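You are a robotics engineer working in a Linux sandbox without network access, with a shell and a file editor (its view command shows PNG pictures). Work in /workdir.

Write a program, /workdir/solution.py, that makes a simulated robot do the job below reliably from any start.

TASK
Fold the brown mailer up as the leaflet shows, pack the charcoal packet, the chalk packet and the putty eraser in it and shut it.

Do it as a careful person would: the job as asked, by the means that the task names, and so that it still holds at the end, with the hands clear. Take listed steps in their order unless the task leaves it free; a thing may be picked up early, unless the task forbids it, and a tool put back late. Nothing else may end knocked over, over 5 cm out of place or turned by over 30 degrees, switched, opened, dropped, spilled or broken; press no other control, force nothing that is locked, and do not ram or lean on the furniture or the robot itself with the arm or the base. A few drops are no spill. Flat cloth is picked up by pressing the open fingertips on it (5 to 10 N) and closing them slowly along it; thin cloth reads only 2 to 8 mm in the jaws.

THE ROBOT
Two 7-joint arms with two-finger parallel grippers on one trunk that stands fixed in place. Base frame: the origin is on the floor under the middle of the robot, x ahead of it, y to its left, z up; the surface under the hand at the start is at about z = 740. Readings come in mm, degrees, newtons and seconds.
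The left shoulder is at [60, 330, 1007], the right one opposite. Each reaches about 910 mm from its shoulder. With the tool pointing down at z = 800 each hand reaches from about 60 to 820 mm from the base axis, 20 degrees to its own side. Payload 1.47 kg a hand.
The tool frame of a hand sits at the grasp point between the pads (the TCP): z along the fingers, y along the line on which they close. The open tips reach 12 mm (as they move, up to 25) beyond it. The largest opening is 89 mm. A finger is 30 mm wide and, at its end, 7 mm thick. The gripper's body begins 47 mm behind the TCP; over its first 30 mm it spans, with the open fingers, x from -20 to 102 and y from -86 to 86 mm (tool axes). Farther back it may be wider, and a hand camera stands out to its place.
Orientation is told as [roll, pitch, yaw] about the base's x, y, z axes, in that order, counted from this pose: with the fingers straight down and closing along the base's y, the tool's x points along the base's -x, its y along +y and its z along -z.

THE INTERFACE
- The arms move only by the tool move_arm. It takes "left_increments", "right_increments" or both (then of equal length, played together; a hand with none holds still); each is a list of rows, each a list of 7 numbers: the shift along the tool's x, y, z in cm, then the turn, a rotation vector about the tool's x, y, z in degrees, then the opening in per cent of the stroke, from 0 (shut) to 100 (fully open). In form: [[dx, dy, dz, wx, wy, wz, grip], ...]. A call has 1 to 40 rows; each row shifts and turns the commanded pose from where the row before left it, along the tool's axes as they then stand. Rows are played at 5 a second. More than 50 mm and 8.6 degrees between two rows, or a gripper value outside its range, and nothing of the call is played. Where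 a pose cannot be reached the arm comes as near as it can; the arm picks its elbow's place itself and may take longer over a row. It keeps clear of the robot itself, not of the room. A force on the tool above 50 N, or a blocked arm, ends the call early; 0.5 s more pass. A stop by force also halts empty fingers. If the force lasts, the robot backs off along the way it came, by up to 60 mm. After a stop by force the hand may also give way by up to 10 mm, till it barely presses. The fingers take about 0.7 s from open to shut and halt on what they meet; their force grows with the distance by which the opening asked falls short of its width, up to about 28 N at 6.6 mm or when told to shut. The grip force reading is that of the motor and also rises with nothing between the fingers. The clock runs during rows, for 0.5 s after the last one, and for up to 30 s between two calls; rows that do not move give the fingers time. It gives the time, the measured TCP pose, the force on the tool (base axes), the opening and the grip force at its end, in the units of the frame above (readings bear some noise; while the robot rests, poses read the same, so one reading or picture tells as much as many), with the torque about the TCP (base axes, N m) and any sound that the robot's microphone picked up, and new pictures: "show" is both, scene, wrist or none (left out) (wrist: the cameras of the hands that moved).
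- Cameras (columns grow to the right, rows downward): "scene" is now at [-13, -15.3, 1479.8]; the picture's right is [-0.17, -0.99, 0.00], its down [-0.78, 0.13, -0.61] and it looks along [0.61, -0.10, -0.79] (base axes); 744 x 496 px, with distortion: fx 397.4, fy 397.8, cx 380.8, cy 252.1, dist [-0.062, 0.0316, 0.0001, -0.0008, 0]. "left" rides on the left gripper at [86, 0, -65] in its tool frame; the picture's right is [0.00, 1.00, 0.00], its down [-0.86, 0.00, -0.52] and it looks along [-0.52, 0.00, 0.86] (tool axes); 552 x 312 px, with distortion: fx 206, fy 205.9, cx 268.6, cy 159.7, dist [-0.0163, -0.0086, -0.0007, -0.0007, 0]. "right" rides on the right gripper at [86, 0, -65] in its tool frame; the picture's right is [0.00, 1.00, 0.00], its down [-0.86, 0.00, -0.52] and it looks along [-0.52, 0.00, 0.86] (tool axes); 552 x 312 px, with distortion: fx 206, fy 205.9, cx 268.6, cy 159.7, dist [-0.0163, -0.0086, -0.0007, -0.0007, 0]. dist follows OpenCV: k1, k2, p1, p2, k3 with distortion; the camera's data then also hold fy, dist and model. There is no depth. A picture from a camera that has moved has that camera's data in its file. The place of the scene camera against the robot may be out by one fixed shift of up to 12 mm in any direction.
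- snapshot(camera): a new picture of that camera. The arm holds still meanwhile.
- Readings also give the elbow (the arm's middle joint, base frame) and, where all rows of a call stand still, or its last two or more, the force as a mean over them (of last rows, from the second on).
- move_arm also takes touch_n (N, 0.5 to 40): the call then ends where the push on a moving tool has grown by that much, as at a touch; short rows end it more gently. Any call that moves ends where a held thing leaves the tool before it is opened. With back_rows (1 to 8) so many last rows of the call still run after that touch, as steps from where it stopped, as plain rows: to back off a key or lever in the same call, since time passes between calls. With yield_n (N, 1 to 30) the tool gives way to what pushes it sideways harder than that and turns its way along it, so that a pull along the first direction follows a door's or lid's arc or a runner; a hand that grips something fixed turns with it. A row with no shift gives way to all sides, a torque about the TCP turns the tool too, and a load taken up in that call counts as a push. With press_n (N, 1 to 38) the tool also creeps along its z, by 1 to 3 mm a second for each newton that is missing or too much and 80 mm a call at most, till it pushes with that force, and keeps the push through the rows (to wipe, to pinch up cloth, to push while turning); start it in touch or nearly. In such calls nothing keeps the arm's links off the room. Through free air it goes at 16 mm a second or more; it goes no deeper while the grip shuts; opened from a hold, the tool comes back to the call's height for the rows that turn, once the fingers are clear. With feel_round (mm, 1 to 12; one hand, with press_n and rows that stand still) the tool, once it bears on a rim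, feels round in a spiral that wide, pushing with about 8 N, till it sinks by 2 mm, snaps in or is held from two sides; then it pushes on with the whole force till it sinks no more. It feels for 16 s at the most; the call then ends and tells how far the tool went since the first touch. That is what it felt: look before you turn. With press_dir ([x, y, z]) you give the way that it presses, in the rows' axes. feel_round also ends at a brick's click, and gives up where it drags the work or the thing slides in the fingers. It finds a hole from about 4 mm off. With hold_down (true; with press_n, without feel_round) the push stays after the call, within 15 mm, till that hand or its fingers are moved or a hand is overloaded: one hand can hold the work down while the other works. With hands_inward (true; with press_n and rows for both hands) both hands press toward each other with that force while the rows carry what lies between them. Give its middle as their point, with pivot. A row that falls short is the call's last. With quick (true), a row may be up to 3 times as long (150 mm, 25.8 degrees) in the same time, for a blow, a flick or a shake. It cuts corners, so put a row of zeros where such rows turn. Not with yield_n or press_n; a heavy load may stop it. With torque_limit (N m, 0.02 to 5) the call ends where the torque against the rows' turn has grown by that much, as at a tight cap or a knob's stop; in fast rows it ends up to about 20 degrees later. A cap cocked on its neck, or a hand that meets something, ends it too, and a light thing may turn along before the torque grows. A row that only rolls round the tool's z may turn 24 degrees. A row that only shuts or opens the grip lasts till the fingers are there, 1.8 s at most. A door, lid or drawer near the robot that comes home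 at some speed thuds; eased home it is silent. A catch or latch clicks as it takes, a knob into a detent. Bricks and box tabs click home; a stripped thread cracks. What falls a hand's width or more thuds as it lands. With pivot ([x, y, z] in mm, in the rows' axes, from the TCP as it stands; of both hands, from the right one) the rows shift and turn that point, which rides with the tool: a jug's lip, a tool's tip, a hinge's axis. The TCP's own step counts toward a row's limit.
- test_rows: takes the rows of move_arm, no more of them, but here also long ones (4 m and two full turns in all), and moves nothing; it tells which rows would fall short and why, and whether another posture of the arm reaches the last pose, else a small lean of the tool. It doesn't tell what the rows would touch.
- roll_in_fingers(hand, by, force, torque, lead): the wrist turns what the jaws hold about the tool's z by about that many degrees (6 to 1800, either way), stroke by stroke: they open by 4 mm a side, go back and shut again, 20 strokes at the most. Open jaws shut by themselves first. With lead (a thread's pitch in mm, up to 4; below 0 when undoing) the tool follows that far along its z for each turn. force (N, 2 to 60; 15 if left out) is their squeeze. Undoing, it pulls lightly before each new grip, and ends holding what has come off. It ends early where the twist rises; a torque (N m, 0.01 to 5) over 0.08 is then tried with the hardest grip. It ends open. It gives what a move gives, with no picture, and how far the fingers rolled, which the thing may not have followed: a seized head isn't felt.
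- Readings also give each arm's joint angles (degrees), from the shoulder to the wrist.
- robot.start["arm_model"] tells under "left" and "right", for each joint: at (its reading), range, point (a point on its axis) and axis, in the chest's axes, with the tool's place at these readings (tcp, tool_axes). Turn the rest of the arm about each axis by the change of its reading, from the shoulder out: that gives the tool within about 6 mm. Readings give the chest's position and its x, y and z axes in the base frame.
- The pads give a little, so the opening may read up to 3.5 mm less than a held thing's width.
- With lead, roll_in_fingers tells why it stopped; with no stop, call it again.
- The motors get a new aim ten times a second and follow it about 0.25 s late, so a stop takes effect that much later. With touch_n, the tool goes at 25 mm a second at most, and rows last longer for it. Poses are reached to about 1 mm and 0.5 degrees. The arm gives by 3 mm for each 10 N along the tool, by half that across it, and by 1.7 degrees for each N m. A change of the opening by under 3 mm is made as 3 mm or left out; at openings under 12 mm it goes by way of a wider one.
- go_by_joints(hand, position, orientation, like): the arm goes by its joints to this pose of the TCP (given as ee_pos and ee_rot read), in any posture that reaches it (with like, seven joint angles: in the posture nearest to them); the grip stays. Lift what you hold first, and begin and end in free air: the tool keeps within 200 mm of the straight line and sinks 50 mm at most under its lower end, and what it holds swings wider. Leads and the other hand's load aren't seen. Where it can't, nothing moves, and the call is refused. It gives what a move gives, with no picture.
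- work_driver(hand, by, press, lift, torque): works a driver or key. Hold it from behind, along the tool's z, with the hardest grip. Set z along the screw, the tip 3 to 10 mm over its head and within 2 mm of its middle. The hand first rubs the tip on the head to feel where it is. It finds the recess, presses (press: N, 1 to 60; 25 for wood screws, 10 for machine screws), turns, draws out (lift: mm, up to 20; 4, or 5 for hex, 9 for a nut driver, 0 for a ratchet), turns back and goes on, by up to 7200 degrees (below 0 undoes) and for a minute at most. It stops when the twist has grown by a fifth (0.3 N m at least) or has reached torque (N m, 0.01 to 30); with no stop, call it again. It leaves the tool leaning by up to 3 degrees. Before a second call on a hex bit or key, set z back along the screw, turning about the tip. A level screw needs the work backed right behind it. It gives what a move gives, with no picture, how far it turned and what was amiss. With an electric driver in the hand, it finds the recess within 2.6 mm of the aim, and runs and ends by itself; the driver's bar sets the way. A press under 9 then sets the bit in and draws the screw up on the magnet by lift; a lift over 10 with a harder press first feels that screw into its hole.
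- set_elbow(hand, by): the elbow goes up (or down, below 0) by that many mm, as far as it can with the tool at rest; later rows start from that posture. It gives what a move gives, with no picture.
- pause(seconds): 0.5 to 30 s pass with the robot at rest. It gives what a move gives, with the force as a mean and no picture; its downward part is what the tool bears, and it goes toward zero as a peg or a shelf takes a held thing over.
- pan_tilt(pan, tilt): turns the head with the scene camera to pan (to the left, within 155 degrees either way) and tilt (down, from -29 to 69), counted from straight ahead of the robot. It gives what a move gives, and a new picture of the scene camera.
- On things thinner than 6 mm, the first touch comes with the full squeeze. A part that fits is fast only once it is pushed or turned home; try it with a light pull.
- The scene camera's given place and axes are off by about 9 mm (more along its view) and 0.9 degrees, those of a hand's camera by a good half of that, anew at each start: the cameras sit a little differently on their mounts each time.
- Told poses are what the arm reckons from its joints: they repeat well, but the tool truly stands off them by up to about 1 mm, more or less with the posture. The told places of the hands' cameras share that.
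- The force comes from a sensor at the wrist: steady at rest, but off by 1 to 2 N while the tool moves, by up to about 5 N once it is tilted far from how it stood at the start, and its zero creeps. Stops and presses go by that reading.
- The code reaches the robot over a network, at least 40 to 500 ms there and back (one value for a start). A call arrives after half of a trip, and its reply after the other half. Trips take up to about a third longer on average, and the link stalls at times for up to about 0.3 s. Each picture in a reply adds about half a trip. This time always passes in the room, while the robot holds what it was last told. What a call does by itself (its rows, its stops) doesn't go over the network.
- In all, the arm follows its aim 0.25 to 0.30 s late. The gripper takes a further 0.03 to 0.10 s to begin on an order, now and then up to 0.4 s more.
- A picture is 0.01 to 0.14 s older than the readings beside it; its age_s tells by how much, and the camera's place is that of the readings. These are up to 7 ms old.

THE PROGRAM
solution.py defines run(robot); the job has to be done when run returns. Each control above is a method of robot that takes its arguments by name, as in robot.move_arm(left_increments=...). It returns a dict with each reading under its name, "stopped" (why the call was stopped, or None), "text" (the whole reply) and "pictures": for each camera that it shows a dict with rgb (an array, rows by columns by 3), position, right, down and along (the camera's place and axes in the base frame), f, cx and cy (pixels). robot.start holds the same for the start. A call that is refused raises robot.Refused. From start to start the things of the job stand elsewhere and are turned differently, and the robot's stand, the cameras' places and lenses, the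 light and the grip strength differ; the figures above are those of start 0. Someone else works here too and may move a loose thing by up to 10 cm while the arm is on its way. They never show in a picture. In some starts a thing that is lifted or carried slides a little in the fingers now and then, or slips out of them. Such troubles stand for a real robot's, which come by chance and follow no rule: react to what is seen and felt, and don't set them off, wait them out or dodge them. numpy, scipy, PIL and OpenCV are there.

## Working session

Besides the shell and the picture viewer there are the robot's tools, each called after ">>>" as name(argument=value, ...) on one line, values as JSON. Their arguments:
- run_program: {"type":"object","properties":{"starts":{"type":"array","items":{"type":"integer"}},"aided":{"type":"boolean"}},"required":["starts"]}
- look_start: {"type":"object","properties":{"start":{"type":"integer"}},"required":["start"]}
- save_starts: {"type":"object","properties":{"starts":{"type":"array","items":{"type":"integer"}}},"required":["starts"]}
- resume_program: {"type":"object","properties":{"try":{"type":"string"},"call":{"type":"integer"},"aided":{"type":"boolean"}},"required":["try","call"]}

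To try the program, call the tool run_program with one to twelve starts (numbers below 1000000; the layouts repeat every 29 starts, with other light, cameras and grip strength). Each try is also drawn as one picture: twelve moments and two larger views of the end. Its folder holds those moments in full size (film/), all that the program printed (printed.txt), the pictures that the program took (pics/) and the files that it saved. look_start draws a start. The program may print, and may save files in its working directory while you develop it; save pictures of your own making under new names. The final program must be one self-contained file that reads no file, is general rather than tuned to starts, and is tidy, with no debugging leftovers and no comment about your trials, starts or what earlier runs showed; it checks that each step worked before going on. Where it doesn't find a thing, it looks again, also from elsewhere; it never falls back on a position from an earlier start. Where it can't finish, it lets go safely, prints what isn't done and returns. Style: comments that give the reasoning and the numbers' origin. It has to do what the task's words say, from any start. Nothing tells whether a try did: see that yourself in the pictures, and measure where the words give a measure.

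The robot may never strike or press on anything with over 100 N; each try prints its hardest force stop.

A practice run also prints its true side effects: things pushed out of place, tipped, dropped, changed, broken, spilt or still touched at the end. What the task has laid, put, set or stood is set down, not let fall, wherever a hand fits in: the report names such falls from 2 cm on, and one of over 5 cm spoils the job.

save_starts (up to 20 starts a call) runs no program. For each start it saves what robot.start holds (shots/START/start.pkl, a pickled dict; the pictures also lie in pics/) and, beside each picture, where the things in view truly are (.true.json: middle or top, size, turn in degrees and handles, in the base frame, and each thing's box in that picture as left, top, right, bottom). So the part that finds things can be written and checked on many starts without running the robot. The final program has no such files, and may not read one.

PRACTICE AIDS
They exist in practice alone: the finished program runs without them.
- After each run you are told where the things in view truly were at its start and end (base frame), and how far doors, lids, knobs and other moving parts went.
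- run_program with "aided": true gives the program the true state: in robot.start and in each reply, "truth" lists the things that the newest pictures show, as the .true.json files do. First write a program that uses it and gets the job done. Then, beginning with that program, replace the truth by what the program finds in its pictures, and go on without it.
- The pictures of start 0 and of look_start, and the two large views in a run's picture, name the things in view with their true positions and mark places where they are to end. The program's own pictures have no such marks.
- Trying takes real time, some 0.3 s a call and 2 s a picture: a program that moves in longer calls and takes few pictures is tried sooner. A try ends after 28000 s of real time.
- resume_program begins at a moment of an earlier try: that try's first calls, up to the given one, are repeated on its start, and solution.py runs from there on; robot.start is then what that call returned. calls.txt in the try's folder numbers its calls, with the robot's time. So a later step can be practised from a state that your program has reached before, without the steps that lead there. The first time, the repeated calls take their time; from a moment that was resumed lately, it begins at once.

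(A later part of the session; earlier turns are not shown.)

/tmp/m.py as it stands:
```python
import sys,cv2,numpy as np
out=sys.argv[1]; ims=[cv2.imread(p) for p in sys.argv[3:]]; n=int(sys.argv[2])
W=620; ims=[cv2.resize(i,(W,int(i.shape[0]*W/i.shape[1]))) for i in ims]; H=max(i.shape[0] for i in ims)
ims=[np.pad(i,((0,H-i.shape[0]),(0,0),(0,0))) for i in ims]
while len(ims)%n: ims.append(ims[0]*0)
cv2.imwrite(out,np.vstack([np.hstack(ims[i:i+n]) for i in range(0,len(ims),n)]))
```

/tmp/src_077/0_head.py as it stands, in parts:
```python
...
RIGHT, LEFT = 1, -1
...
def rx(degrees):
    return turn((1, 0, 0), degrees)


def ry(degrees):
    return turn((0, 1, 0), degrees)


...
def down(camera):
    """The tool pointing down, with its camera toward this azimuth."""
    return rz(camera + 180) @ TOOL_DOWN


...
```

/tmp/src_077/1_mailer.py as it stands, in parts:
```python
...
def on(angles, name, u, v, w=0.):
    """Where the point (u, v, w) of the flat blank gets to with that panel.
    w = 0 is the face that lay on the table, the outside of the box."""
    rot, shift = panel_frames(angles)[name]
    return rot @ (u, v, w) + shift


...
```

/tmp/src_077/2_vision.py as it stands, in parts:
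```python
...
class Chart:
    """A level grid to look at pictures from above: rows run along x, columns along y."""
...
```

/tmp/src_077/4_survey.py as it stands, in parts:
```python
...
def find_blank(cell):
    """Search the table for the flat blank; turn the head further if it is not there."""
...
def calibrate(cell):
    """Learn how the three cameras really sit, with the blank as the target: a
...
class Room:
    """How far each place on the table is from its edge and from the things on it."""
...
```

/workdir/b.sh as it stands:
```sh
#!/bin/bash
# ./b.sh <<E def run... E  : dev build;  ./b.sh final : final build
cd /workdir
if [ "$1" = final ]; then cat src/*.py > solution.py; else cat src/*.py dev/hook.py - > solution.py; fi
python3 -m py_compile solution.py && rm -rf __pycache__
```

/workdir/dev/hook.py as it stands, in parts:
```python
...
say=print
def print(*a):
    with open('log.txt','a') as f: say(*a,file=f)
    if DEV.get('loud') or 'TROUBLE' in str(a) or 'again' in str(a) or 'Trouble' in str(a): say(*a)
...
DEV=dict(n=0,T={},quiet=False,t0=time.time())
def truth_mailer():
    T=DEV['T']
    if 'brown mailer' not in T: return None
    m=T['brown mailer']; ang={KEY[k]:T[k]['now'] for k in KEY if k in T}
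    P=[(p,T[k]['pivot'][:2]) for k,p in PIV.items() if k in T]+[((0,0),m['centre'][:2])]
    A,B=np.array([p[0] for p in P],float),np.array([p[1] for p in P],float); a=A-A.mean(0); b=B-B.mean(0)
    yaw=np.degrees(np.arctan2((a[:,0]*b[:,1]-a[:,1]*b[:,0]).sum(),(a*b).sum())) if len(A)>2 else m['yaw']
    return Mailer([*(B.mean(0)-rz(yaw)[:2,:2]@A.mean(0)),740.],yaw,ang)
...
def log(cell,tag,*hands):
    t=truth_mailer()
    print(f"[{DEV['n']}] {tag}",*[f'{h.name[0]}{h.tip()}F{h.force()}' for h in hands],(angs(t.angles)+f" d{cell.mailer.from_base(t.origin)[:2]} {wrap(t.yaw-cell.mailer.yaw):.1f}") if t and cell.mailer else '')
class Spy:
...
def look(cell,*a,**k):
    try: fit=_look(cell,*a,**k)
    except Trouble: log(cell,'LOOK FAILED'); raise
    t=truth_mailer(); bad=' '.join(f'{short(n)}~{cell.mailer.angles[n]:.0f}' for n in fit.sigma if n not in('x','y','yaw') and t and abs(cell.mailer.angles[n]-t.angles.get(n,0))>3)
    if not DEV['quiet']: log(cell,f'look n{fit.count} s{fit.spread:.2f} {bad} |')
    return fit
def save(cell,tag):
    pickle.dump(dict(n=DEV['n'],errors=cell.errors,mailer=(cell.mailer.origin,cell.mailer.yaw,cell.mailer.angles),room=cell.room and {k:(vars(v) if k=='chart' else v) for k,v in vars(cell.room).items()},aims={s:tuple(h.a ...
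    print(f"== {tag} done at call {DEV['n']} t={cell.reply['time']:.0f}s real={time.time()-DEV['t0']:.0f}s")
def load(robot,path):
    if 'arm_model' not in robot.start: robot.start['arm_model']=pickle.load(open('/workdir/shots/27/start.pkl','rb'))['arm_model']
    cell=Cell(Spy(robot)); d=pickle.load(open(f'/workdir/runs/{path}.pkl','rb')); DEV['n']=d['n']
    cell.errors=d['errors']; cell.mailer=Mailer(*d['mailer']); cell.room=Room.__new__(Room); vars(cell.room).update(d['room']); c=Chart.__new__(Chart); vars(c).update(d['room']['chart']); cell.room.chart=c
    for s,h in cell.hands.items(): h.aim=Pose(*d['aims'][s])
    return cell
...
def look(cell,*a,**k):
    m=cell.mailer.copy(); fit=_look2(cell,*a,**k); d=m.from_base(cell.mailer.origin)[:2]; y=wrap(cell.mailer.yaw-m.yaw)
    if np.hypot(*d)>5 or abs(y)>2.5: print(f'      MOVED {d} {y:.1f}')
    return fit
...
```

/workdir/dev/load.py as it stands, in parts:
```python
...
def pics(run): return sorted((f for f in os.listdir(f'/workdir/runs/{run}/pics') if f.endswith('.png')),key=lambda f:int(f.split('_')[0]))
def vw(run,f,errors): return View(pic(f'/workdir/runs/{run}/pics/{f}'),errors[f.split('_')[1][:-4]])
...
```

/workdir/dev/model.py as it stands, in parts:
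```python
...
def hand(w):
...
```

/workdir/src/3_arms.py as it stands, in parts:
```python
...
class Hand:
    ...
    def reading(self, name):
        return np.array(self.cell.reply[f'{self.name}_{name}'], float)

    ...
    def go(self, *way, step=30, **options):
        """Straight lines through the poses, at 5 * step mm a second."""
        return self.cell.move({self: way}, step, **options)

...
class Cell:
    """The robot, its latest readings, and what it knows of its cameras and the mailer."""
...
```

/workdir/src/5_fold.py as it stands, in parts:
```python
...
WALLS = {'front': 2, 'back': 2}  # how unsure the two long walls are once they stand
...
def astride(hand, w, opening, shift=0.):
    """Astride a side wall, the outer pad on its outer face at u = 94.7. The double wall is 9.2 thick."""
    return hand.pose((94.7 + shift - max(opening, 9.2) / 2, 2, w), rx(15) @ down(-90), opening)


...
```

>>> resume_program(try="089_start86", call=291, aided=true)

```text
start 86: the program ran to its end; ended at 587 s after 3 calls; force stops 1, the hardest at 67 N; side effects: none; picture: runs/091_start86/film.png
truly, at the start (base frame, mm): brown mailer middle [435.0, 245.0, 741.0], turned -113.0 degrees; charcoal packet middle [540.0, -259.0, 757.0], turned 116.0 degrees; brown mailer inside top [439.0, 243.0, 743.0], turned -113.0 degrees; chalk packet middle [619.0, -226.0, 757.0], turned 113.0 degrees; putty eraser middle [695.0, -194.0, 757.0], turned 109.0 degrees; brown mailer right outer wall middle [385.0, 125.0, 741.0], turned to -0.0 degrees (shut 90.0, open 0.0); brown mailer right back ear middle [471.0, 107.0, 741.0], turned to 0.0 degrees (shut 90.0, open 0.0); brown mailer back wall middle [516.0, 211.0, 741.0], turned to -0.0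 degrees (shut 90.0, open 0.0); brown mailer right wall top middle [369.0, 88.0, 741.0], turned to 0.0 degrees (shut 90.0, open 0.0); brown mailer right front ear middle [312.0, 174.0, 741.0], turned to -0.0 degrees (shut 90.0, open 0.0); brown mailer front wall middle [354.0, 279.0, 741.0], turned to -0.0 degrees (shut 90.0, open 0.0); brown mailer right inner wall middle [354.0, 52.0, 741.0], turned to 0.0 degrees (shut 90.0, open 0.0); brown mailer right lid wing middle [553.0, 77.0, 741.0], turned to 0.0 degrees (shut 90.0, open 0.0); brown mailer lid middle [596.0, 177.0, 741.0], turned to -0.0 degrees (shut 90.0, open 0.0); goods board middle [615.0, -228.0, 750.0], turned 113.0 degrees; brown mailer left back ear middle [558.0, 315.0, 741.0], turned to 0.0 degrees (shut 90.0, open 0.0)
truly, at the end (base frame, mm): brown mailer middle [415.0, -83.0, 741.0], turned -85.0 degrees; charcoal packet middle [540.0, -260.0, 757.0], turned 116.0 degrees; brown mailer inside top [419.0, -83.0, 743.0], turned -85.0 degrees; chalk packet middle [619.0, -226.0, 757.0], turned 113.0 degrees; putty eraser middle [695.0, -194.0, 757.0], turned 109.0 degrees; brown mailer left lid wing middle [459.0, 30.0, 863.0], turned to -1.4 degrees (shut 90.0, open 0.0); brown mailer left back ear middle [438.0, 19.0, 777.0], turned to 63.9 degrees (shut 90.0, open 0.0); brown mailer left front ear middle [377.0, 7.0, 777.0], turned to 83.1 degrees (shut 90.0, open 0.0); brown mailer left outer wall middle [404.0, 47.0, 743.0], turned to 2.4 degrees (shut 90.0, open 0.0); brown mailer left inner wall middle [397.0, 125.0, 746.0], turned to 0.2 degrees (shut 90.0, open 0.0); brown mailer left wall top middle [401.0, 86.0, 745.0], turned to -0.1 degrees (shut 90.0, open 0.0); brown mailer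 lid middle [467.0, -79.0, 864.0], turned to 0.5 degrees (shut 90.0, open 0.0); brown mailer back wall middle [467.0, -79.0, 778.0], turned to 89.2 degrees (shut 90.0, open 0.0); brown mailer front wall middle [362.0, -87.0, 778.0], turned to 88.4 degrees (shut 90.0, open 0.0); brown mailer tuck flap middle [467.0, -79.0, 947.0], turned to 0.8 degrees (shut 90.0, open 0.0); brown mailer right wall top middle [422.0, -173.0, 815.0], turned to 85.2 degrees (shut 90.0, open 0.0)
truly, parts that move: brown mailer right outer wall turns from 90 (shut) to 0 (open) degrees: -0 at the start, -0 to 90.3 on the way, 89.6 at the end; brown mailer right back ear turns from 90 (shut) to 0 (open) degrees: 0 at the start, 0 to 0 on the way, 0 at the end; brown mailer back wall turns from 90 (shut) to 0 (open) degrees: -0 at the start, -0 to 89.2 on the way, 89.2 at the end; brown mailer right wall top turns from 90 (shut) to 0 (open) degrees: 0 at the start, 0 to 85.9 on the way, 85.2 at the end; brown mailer right front ear turns from 90 (shut) to 0 (open) degrees: -0 at the start, -0 to 89.8 on the way, 89.4 at the end; brown mailer front wall turns from 90 (shut) to 0 (open) degrees: -0 at the start, -0 to 88.4 on the way, 88.4 at the end; brown mailer right inner wall turns from 90 (shut) to 0 (open) degrees: 0 at the start, 0 to 94.8 on the way, 94.2 at the end; brown mailer right lid wing turns from 90 (shut) to 0 (open) degrees: 0 at the start, 0 to 0.1 on the way, 0.1 at the end
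time: 585.8
left_ee_pos: [451.4, 192.4, 801.2]
left_ee_rot: [-9.9, -14.9, -2.8]
left_contact_force: [0.1, -0.4, 0.5]
left_ft_torque: [0.04, 0.04, 0.01]
left_grip_width: 40.0
left_grip_force: 0.0
left_joint angles: [154.0, -2.9, -133.4, 153.7, 22.3, 7.8, 174.4]
left_elbow: [122.1, 318.0, 1297.9]
left hand out of reach, approached as far as the arm can: row 26 (row 26: joint 7 at its end (1 is at the shoulder); short by 3.0 mm and 3.0 degrees)
right_ee_pos: [434.7, 34.6, 826.0]
right_ee_rot: [-0.3, -16.2, -1.9]
right_contact_force: [0.4, -0.1, 0.3]
right_ft_torque: [0.01, 0.06, 0.0]
right_grip_width: 0.0
right_grip_force: 16.1
right_joint angles: [-14.5, 38.4, 68.6, 120.5, -66.1, 53.4, -85.5]
right_elbow: [263.1, -331.9, 1225.0]
left joints allow a turn about the tool's z of: [360.0, 0.0]
chest position: [0.0, -0.0, 1007.2]
chest axes: [[1.0, 0.0, 0.0], [0.0, 1.0, 0.0], [0.0, 0.0, 1.0]]
head pan, tilt: [4.9, 58.1]
stops so far: 1, the hardest at 67 N
start 585.8 None R [434.7, 34.6, 826.0] [-0.3, -16.2, -1.9] [0.4, -0.1, 0.3] [0.01, 0.06, 0.0] [-14.5, 38.4, 68.6, 120.5, -66.1, 53.4, -85.5] [263.1, -331.9, 1225.0] w 0.0 
   L [451.4, 192.4, 801.2] [-9.9, -14.9, -2.8] [0.1, -0.4, 0.5] [154.0, -2.9, -133.4, 153.7, 22.3, 7.8, 174.4] [122.1, 318.0, 1297.9]
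```

View /workdir/runs/089_start392/film.png

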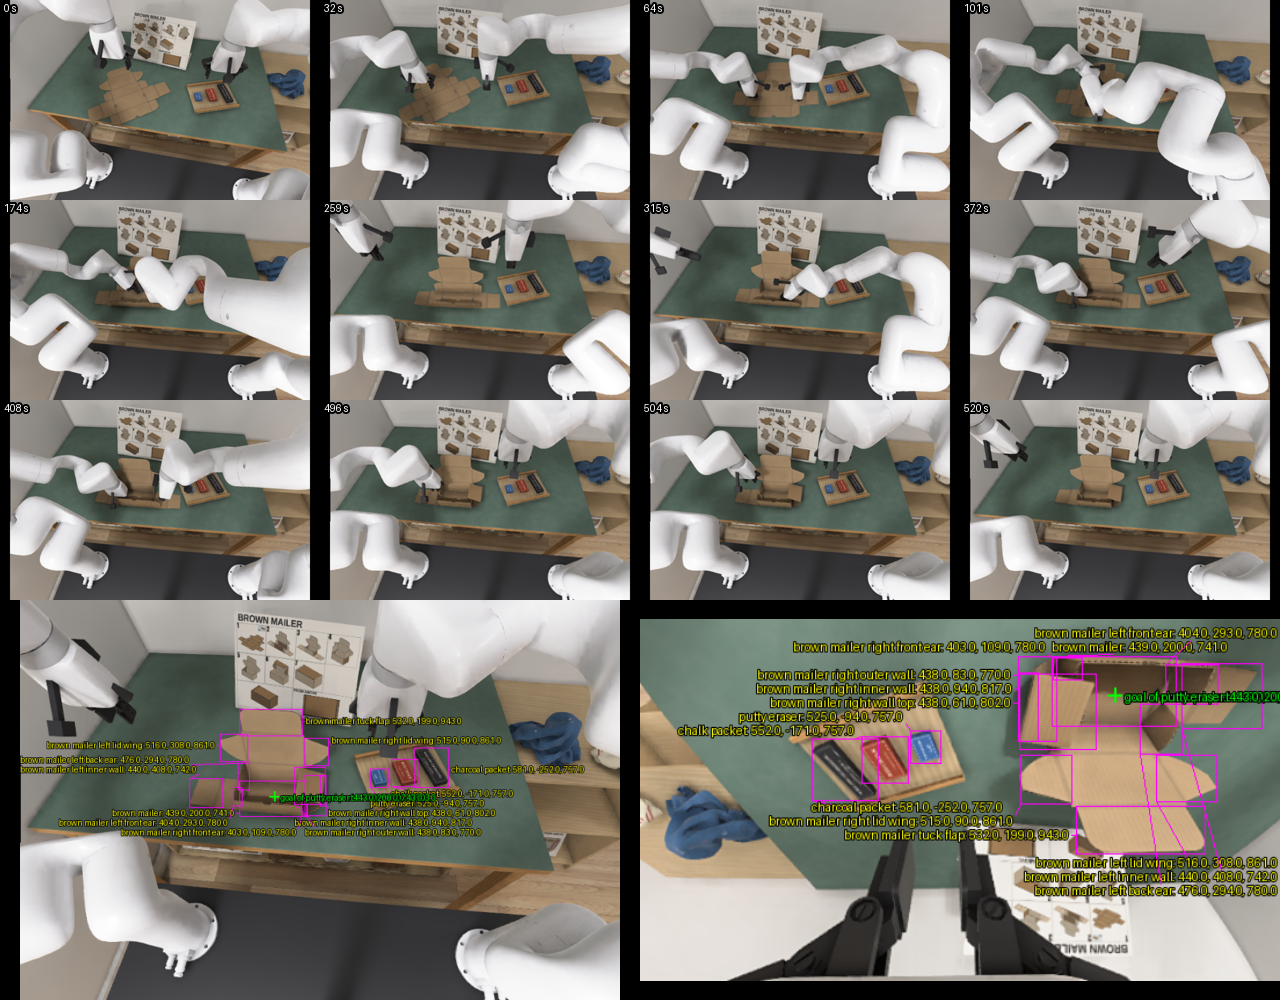

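```bash
cd /workdir && cat runs/089_start392/printed.txt; sed -n 175,275p runs/089_start392/calls.txt | awk '{printf "%s %.1f %s; ",$1,$2-p,substr($4,1,4); p=$2}'; ls runs/089_start392/pics | grep scene.png | tr '\n' ' '
```

```text
Trouble with the right end: the right side wall does not lock.
Trouble with the right end: the mailer is not where or as it should be.
Trouble with the right end: the mailer is not where or as it should be.
Not done: the right end, the left end, packing the chalk packet, packing the putty eraser, packing the charcoal packet, the tuck, the left wing, the right wing, shutting the lid.
```

```bash
cd /workdir && cat dev/load.py; ls runs | tr '\n' ' ' | tail -c 900; grep -h "STRAIN" runs/08[457]*/log.txt | awk '{$1="";print}' | sort | uniq -c | sort -rn | head -30
```

```text
import glob,pickle,json,numpy as np
np.set_printoptions(precision=1,suppress=True,linewidth=200)
for f in sorted(glob.glob('/workdir/src/*.py')): exec(compile(open(f).read(),f,'exec'))
def shot(s):
    T={}
    for c in ['scene','left','right']:
        for t in json.load(open(f'/workdir/shots/{s}/pics/000_{c}.true.json'))['things']: T[t['name']]=t
    return pickle.load(open(f'/workdir/shots/{s}/start.pkl','rb')),T
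def pic(path):
    d=json.load(open(path.replace('.png','.json'))); d={k:(np.array(v) if isinstance(v,list) else v) for k,v in d.items()}; d['rgb']=cv2.imread(path)[...,::-1]; return d
import os
def state(run,tag):
    d=pickle.load(open(f'/workdir/runs/{run}/state_{tag}.pkl','rb')); return d['errors'],Mailer(*d['mailer'])
def pics(run): return sorted((f for f in os.listdir(f'/workdir/runs/{run}/pics') if f.endswith('.png')),key=lambda f:int(f.split('_')[0]))
def vw(run,f,errors): return View(pic(f'/workdir/runs/{run}/pics/{f}'),errors[f.split('_')[1][:-4]])
def overlay(view,m,size=(552,368),zoom=True):
    im=np.ascontiguousarray(view.picture['rgb'][...,::-1]); k=3; im=cv2.resize(im,None,fx=k,fy=k,interpolation=cv2.INTER_CUBIC)
    for f in m.faces()[::2]: cv2.polylines(im,[np.round((view.project(f)+.5)*k).astype(np.int32)],True,(0,255,255),1,cv2.LINE_AA)
    if zoom and im.shape[1]>2000:
        c=view.project([m.to_base((0,0,70))])[0]*k; im=cv2.getRectSubPix(im,(900,600),(float(c[0]),float(c[1])))
    return cv2.resize(im,size,interpolation=cv2.INTER_AREA)
def fake(run,tag):
    d=pickle.load(open(f'/workdir/runs/{run}/state_{tag}.pkl','rb'))
    class C: pass
    cell=C(); cell.errors=d['errors']; cell.mailer=Mailer(*d['mailer']); cell.room=Room.__new__(Room); vars(cell.room).update(d['room']); c=Chart.__new__(Chart); vars(c).update(d['room']['chart']); cell.room.chart=c
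    return cell
063_start27 064_start20 065_start20 066_start7 067_start7 068_start7 069_start7 070_start7 071_start7 072_start7 073_start7 074_start0 074_start10 074_start20 074_start6 075_start11 075_start13 075_start15 075_start17 075_start23 075_start26 075_start6 075_start9 076_start1 076_start10 076_start17 076_start6 077_start10 077_start17 077_start2 077_start3 078_start17 079_start17 080_start17 081_start17 082_start33 082_start34 082_start37 082_start41 083_start4 084_start14 084_start16 084_start18 084_start19 084_start4 084_start5 085_start20 085_start21 085_start22 085_start24 085_start25 085_start27 085_start28 085_start7 086_start7 087_start17 087_start21 087_start28 087_start33 087_start36 087_start7 088_start21 089_start108 089_start133 089_start145 089_start170 089_start207 089_start241 089_start277 089_start316 089_start350 089_start392 089_start65 089_start86 090_start86 091_start86      10  STRAIN r 12 swing < prepare < fold_front_wall < wrapped
      7  STRAIN l 11 swing < prepare < fold_side_wall < fold_left_end
      4  STRAIN r 8 swing < prepare < fold_wing < wrapped
      4  STRAIN r 14 swing < prepare < fold_front_wall < wrapped
      4  STRAIN l 12 swing < prepare < fold_side_wall < fold_left_end
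      2  STRAIN r 82 <lambda> < pick_up < carry_in < pack_good
      2  STRAIN r 75 <lambda> < pick_up < carry_in < pack_good
      2  STRAIN r 40 <lambda> < pick_up < carry_in < pack_good
      2  STRAIN r 34 <lambda> < pick_up < carry_in < pack_good
      2  STRAIN r 29 <lambda> < pick_up < carry_in < pack_good
      2  STRAIN r 28 <lambda> < pick_up < carry_in < pack_good
      2  STRAIN r 18 swing < prepare < fold_side_wall < fold_right_end
      2  STRAIN r 170 <lambda> < pick_up < carry_in < pack_good
      2  STRAIN r 169 <lambda> < pick_up < carry_in < pack_good
      2  STRAIN r 157 <lambda> < pick_up < carry_in < pack_good
      2  STRAIN r 13 swing < prepare < fold_front_wall < wrapped
      2  STRAIN r 11 swing < prepare < fold_front_wall < wrapped
      2  STRAIN r -1 <lambda> < pick_up < carry_in < pack_good
      2  STRAIN l 9 swing < prepare < fold_side_wall < fold_left_end
      2  STRAIN l 10 swing < prepare < fold_side_wall < fold_left_end
      1  STRAIN r 92 <lambda> < pick_up < carry_in < pack_good
      1  STRAIN r 90 <lambda> < pick_up < carry_in < pack_good
      1  STRAIN r 9 swing < prepare < fold_wing < wrapped
      1  STRAIN r 9 <lambda> < pick_up < carry_in < pack_good
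      1  STRAIN r 87 <lambda> < pick_up < carry_in < pack_good
      1  STRAIN r 81 <lambda> < pick_up < carry_in < pack_good
      1  STRAIN r 8 <lambda> < pick_up < carry_in < pack_good
      1  STRAIN r 74 <lambda> < pick_up < carry_in < pack_good
      1  STRAIN r 70 <lambda> < pick_up < carry_in < pack_good
      1  STRAIN r 38 swing < prepare < pick_up < carry_in
```

```bash
cd /workdir && cd runs/089_start392/pics; python3 /tmp/m.py /tmp/a.png 2 221_scene.png 223_left.png 258_scene.png 259_right.png 266_scene.png 268_left.png 294_scene.png 296_left.png
```

```text
(no output)
```

View /tmp/a.png

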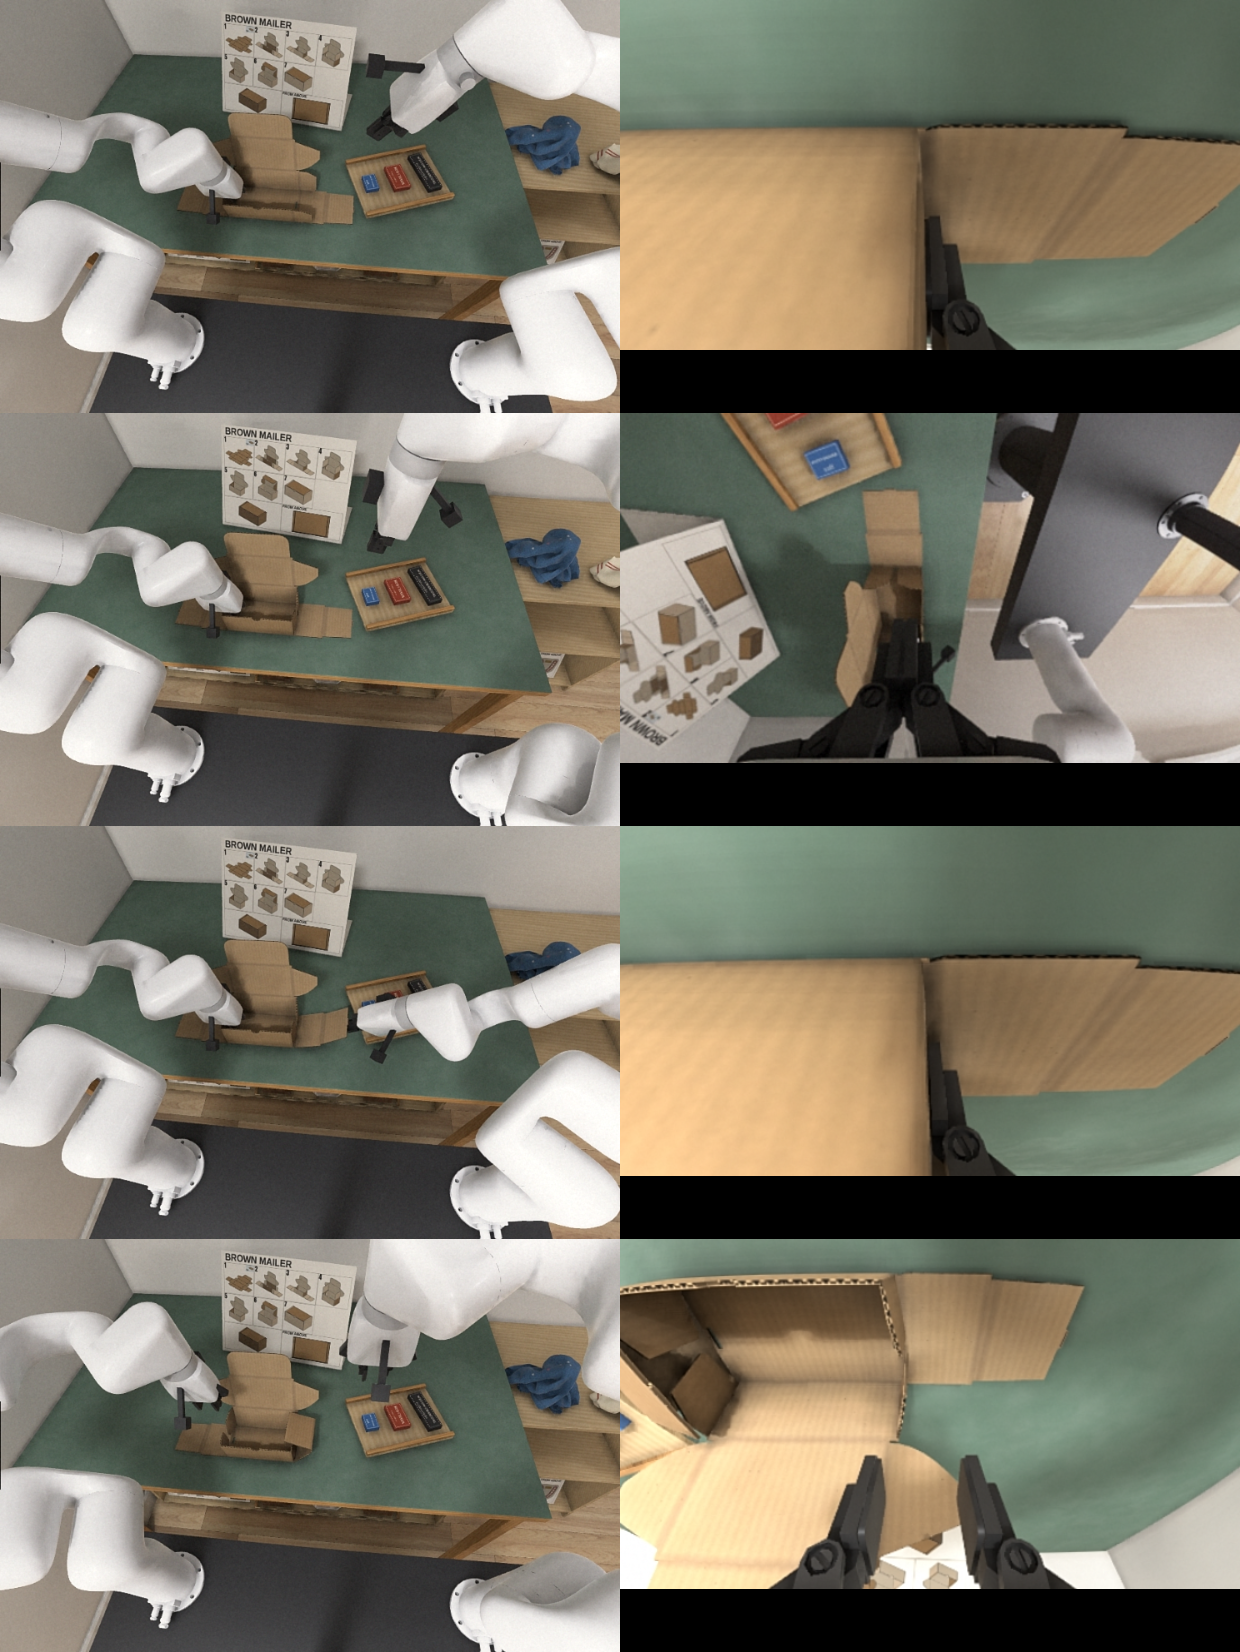

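```bash
cd /workdir && cat >> dev/load.py <<'E'
def rebuild(run):
    "state pkl (errors, room) of a try made with the final build"
    P=pics(run); P=[p for p in P if int(p.split('_')[0])>3]
    class H:
        def __init__(s,n): s.name=n
        def swing(s,*a): pass
        def pose(s,*a,**k): pass
    class C:
        hands={1:H('right'),-1:H('left')}; errors={c:np.zeros(6) for c in('scene','right','left')}
        def call(s,*a,**k):
            assert 'scene' in P.pop(0)
        def view(s,c):
            f=P.pop(0); assert c in f,(c,f); return vw(run,f,s.errors)
    cell=C(); scenes=[find_blank(cell),*calibrate(cell)]; room=Room(scenes,cell.mailer)
    pickle.dump(dict(n=0,errors=cell.errors,mailer=(cell.mailer.origin,cell.mailer.yaw,{}),room={k:(vars(v) if k=='chart' else v) for k,v in vars(room).items()},aims=None),open(f'/workdir/runs/{run}/state_x.pkl','wb'))
    return cell
E
python3 - <<'E'
exec(open('/workdir/dev/load.py').read())
for r in('089_start392','089_start86'):
    print(pics(r)[:16]); c=rebuild(r); print(c.errors,c.mailer.origin,c.mailer.yaw)
E
cat >> dev/hook.py <<'E'
def loadx(robot,run,n,**angles):
    "resume a final-build try: calibration from its pictures, mailer from the truth"
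    if 'arm_model' not in robot.start: robot.start['arm_model']=pickle.load(open('/workdir/shots/27/start.pkl','rb'))['arm_model']
    cell=Cell(Spy(robot)); d=pickle.load(open(f'/workdir/runs/{run}/state_x.pkl','rb')); DEV['n']=n
    cell.errors=d['errors']; cell.room=Room.__new__(Room); vars(cell.room).update(d['room']); c=Chart.__new__(Chart); vars(c).update(d['room']['chart']); cell.room.chart=c
    cell.view('scene'); cell.mailer=truth_mailer(); cell.mailer.origin[2]=d['mailer'][0][2]
    return cell
def show(cell,tag):
    cell.view('scene'); t=truth_mailer(); m=DEV['T']['brown mailer']
    log(cell,f"{tag} z{m['centre'][2]:.1f} t{m.get('tilt')} w{[round(float(h.reading('grip_width')),1) for h in cell.hands.values()]}",*cell.hands.values())
E
sed -n '/== ears/,/== left/p' runs/087_start21/log.txt | cut -c1-230
```

```text
['000_scene.png', '000_left.png', '000_right.png', '004_scene.png', '005_scene.png', '009_right.png', '010_left.png', '011_scene.png', '015_right.png', '016_left.png', '017_scene.png', '022_right.png', '023_left.png', '024_scene.png', '034_scene.png', '035_right.png']
{'scene': array([ 3. ,  5.5, -6.5,  0.1, -0.4,  0. ]), 'right': array([ 8.8,  3.7, -8.9,  0.6,  0.3,  0.6]), 'left': array([ 0.9, -0.3,  8.5,  0.4,  0. ,  0.2])} [438.5 297.  740. ] -54.59640145421837
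['000_scene.png', '000_left.png', '000_right.png', '004_scene.png', '005_scene.png', '009_right.png', '010_left.png', '011_scene.png', '015_right.png', '016_left.png', '017_scene.png', '022_right.png', '023_left.png', '024_scene.png', '034_scene.png', '035_right.png']
{'scene': array([-3.1, -0.6, 11.8,  0.3,  0.5,  0.7]), 'right': array([-1.4,  0.1,  4.5,  0.1,  0.3,  0.2]), 'left': array([-3. ,  0.4,  7.8, -0.3,  0.2,  0.3])} [434.9 244.3 740. ] -112.92073241710627
== ears done at call 186 t=422s real=681s
[193] look n421 s0.30  | B66 F70 Lbe80 Lfe82 d[ 1.2 -0.7] 0.1
      MOVED [ 5.3 -3.5] -0.0
[196] grip l 0 -> 3.3 25N
[202] look n335 s0.27  | B76 F82 Lbe88 Lfe88 d[ 0.8 -0.8] 0.4
[208] look n376 s0.38  | B84 F89 Lbe90 Lfe90 d[ 0.6 -0.8] 0.2
[214] look n262 s0.35  | B83 F89 Lbe90 Lfe90 d[ 0.8 -1.6] -0.0
[218] held r[68.4 22.2 31.9]F[ 0.7 -1.1 -0.1] l[90.   1.9  9.6]F[ 0.7 -0.1  0.3] B83 F89 Rbe141 Lbe91 Lfe90 d[-0.1  0.3] 0.7
[223] gauge Rbe=82 40:-118/0/0 0:-231/-521/0 | B83 F89 Rbe84 Lbe90 Lfe90 d[ 0.4 -0.9] -0.2
[229] look n306 s0.35  | B83 F89 Lbe90 Lfe90 d[ 0.8 -0.1] -0.2
[233] held r[ 71.6 -26.8  48.6]F[ 1.   0.6 -0.1] l[89.2  2.4  9.5]F[ 0.5 -1.3  1.3] B82 F88 Rbe84 Rfe152 Lbe89 Lfe89 d[ 1.5 -0.7] -0.5
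[238] gauge Rfe=82 40:0/0/0 0:0/-16/0 | B82 F88 Rbe84 Rfe90 Lbe90 Lfe90 d[ 0.2 -1.4] -0.1
[246] look n335 s0.33 Ro~20 Ri~0 | B82 F88 Ro16 Rt8 Ri8 Lbe90 Lfe90 d[ 2.6 -1.3] 0.1
   >254 move heard: click
== right done at call 260 t=587s real=1064s
[266] look n544 s0.33  | B88 F88 Ro90 Rt79 Ri100 Rbe90 Rfe90 d[ 0.6 -0.2] 0.2
[268] grip r 0 -> 9.3 28N
[269] grip l 0 -> 0.0 23N
[269] STRAIN l 11 swing < prepare < fold_side_wall < fold_left_end
[277] look n310 s0.28  | B88 F88 Ro90 Rt79 Ri101 Rbe90 Lo17 Lt8 Li8 d[ 0.3 -1.1] 0.1
   >281 move heard: click
== left done at call 288 t=658s real=1190s
```

```bash
cd /workdir && ./b.sh <<'E'
def run(robot):
    DEV['aided']=True; DEV['loud']=True
    cell=loadx(robot,'089_start392',240); side=RIGHT; hand,holder=cell.hands[RIGHT],cell.hands[LEFT]
    hand.aim=hand.aim._replace(opening=0); holder.aim=holder.aim._replace(opening=0)
    show(cell,'start'); say(holder.reading('ee_rot'),holder.reading('ft_torque'),DEV['T']['brown mailer'])
    for k in('right front ear','right back ear'): say(DEV['T'].get(k))
    cell.mailer.angles={'front':88,'back':84,('front ear',1):82,('back ear',1):82,('front ear',-1):82,('back ear',-1):82}
    def flap(outer, top, inner, along):
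        return on({('outer', 1): outer, ('top', 1): top, ('inner', 1): inner}, ('inner', 1), 173 + along, 2)
    def finger(tip):
        return hand.pose(tip, rx(15) @ ry(45) @ down(-90), 0, (0, 6, 0))
    def rolled(angle, along, tilt, outside):
        top = min(angle - 10, 90)
        tip = flap(90, top, angle - top, along)
        opening = max(0, (outside - tip[0]) / np.cos(np.radians(tilt)))
        return hand.pose(tip, rx(15) @ ry(tilt) @ down(-90), opening, (0, opening / 2, 0))
    def raising():
        return [finger(flap(outer, 4, 4, along)) for outer, along in ((40, 52), (60, 50), (80, 33), (90, 25))]
    def rolling():
        return [rolled(*place) for place in (
            (6, 25, 45, 126), (30, 25, 45, 113), (50, 25, 45, 103), (65, 26, 42, 97), (80, 28, 38, 96),
            (100, 33, 28, 96), (120, 40, 18, 96), (135, 46, 10, 96), (150, 50, 3, 96), (160, 54, 0, 96))]
    cell.mailer.angles.update({('outer', side): 17, ('top', side): 9, ('inner', side): 8})
    look(cell, {**WALLS, ('outer', side): 5, ('inner', side): 5}); say(cell.mailer.angles)
    hand.go(*raising(), step=10); show(cell,'raised')
    R=rolling()
    for a,b in((0,4),(4,6),(6,8),(8,10)): hand.go(*R[a:b], step=4); show(cell,f'rolled {b}')
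    for shift in (0,):
        hand.go(*(astride(hand, 23, opening, shift) for opening in (20, 12, 0, 0)), step=2); show(cell,'squeezed')
        eased, pressed = astride(hand, 23, 9.5, shift), astride(hand, 10, 9.5, shift)
        hand.go(*[eased]*4,step=2); show(cell,'eased')
        hand.go(pressed,pressed,step=2); show(cell,'pressed')
        hand.go(eased, astride(hand, 23, 24, shift), step=3); show(cell,'opened')
    cell.view('right'); cell.view('left'); save(cell,'x')
E
```

```text
(no output)
```

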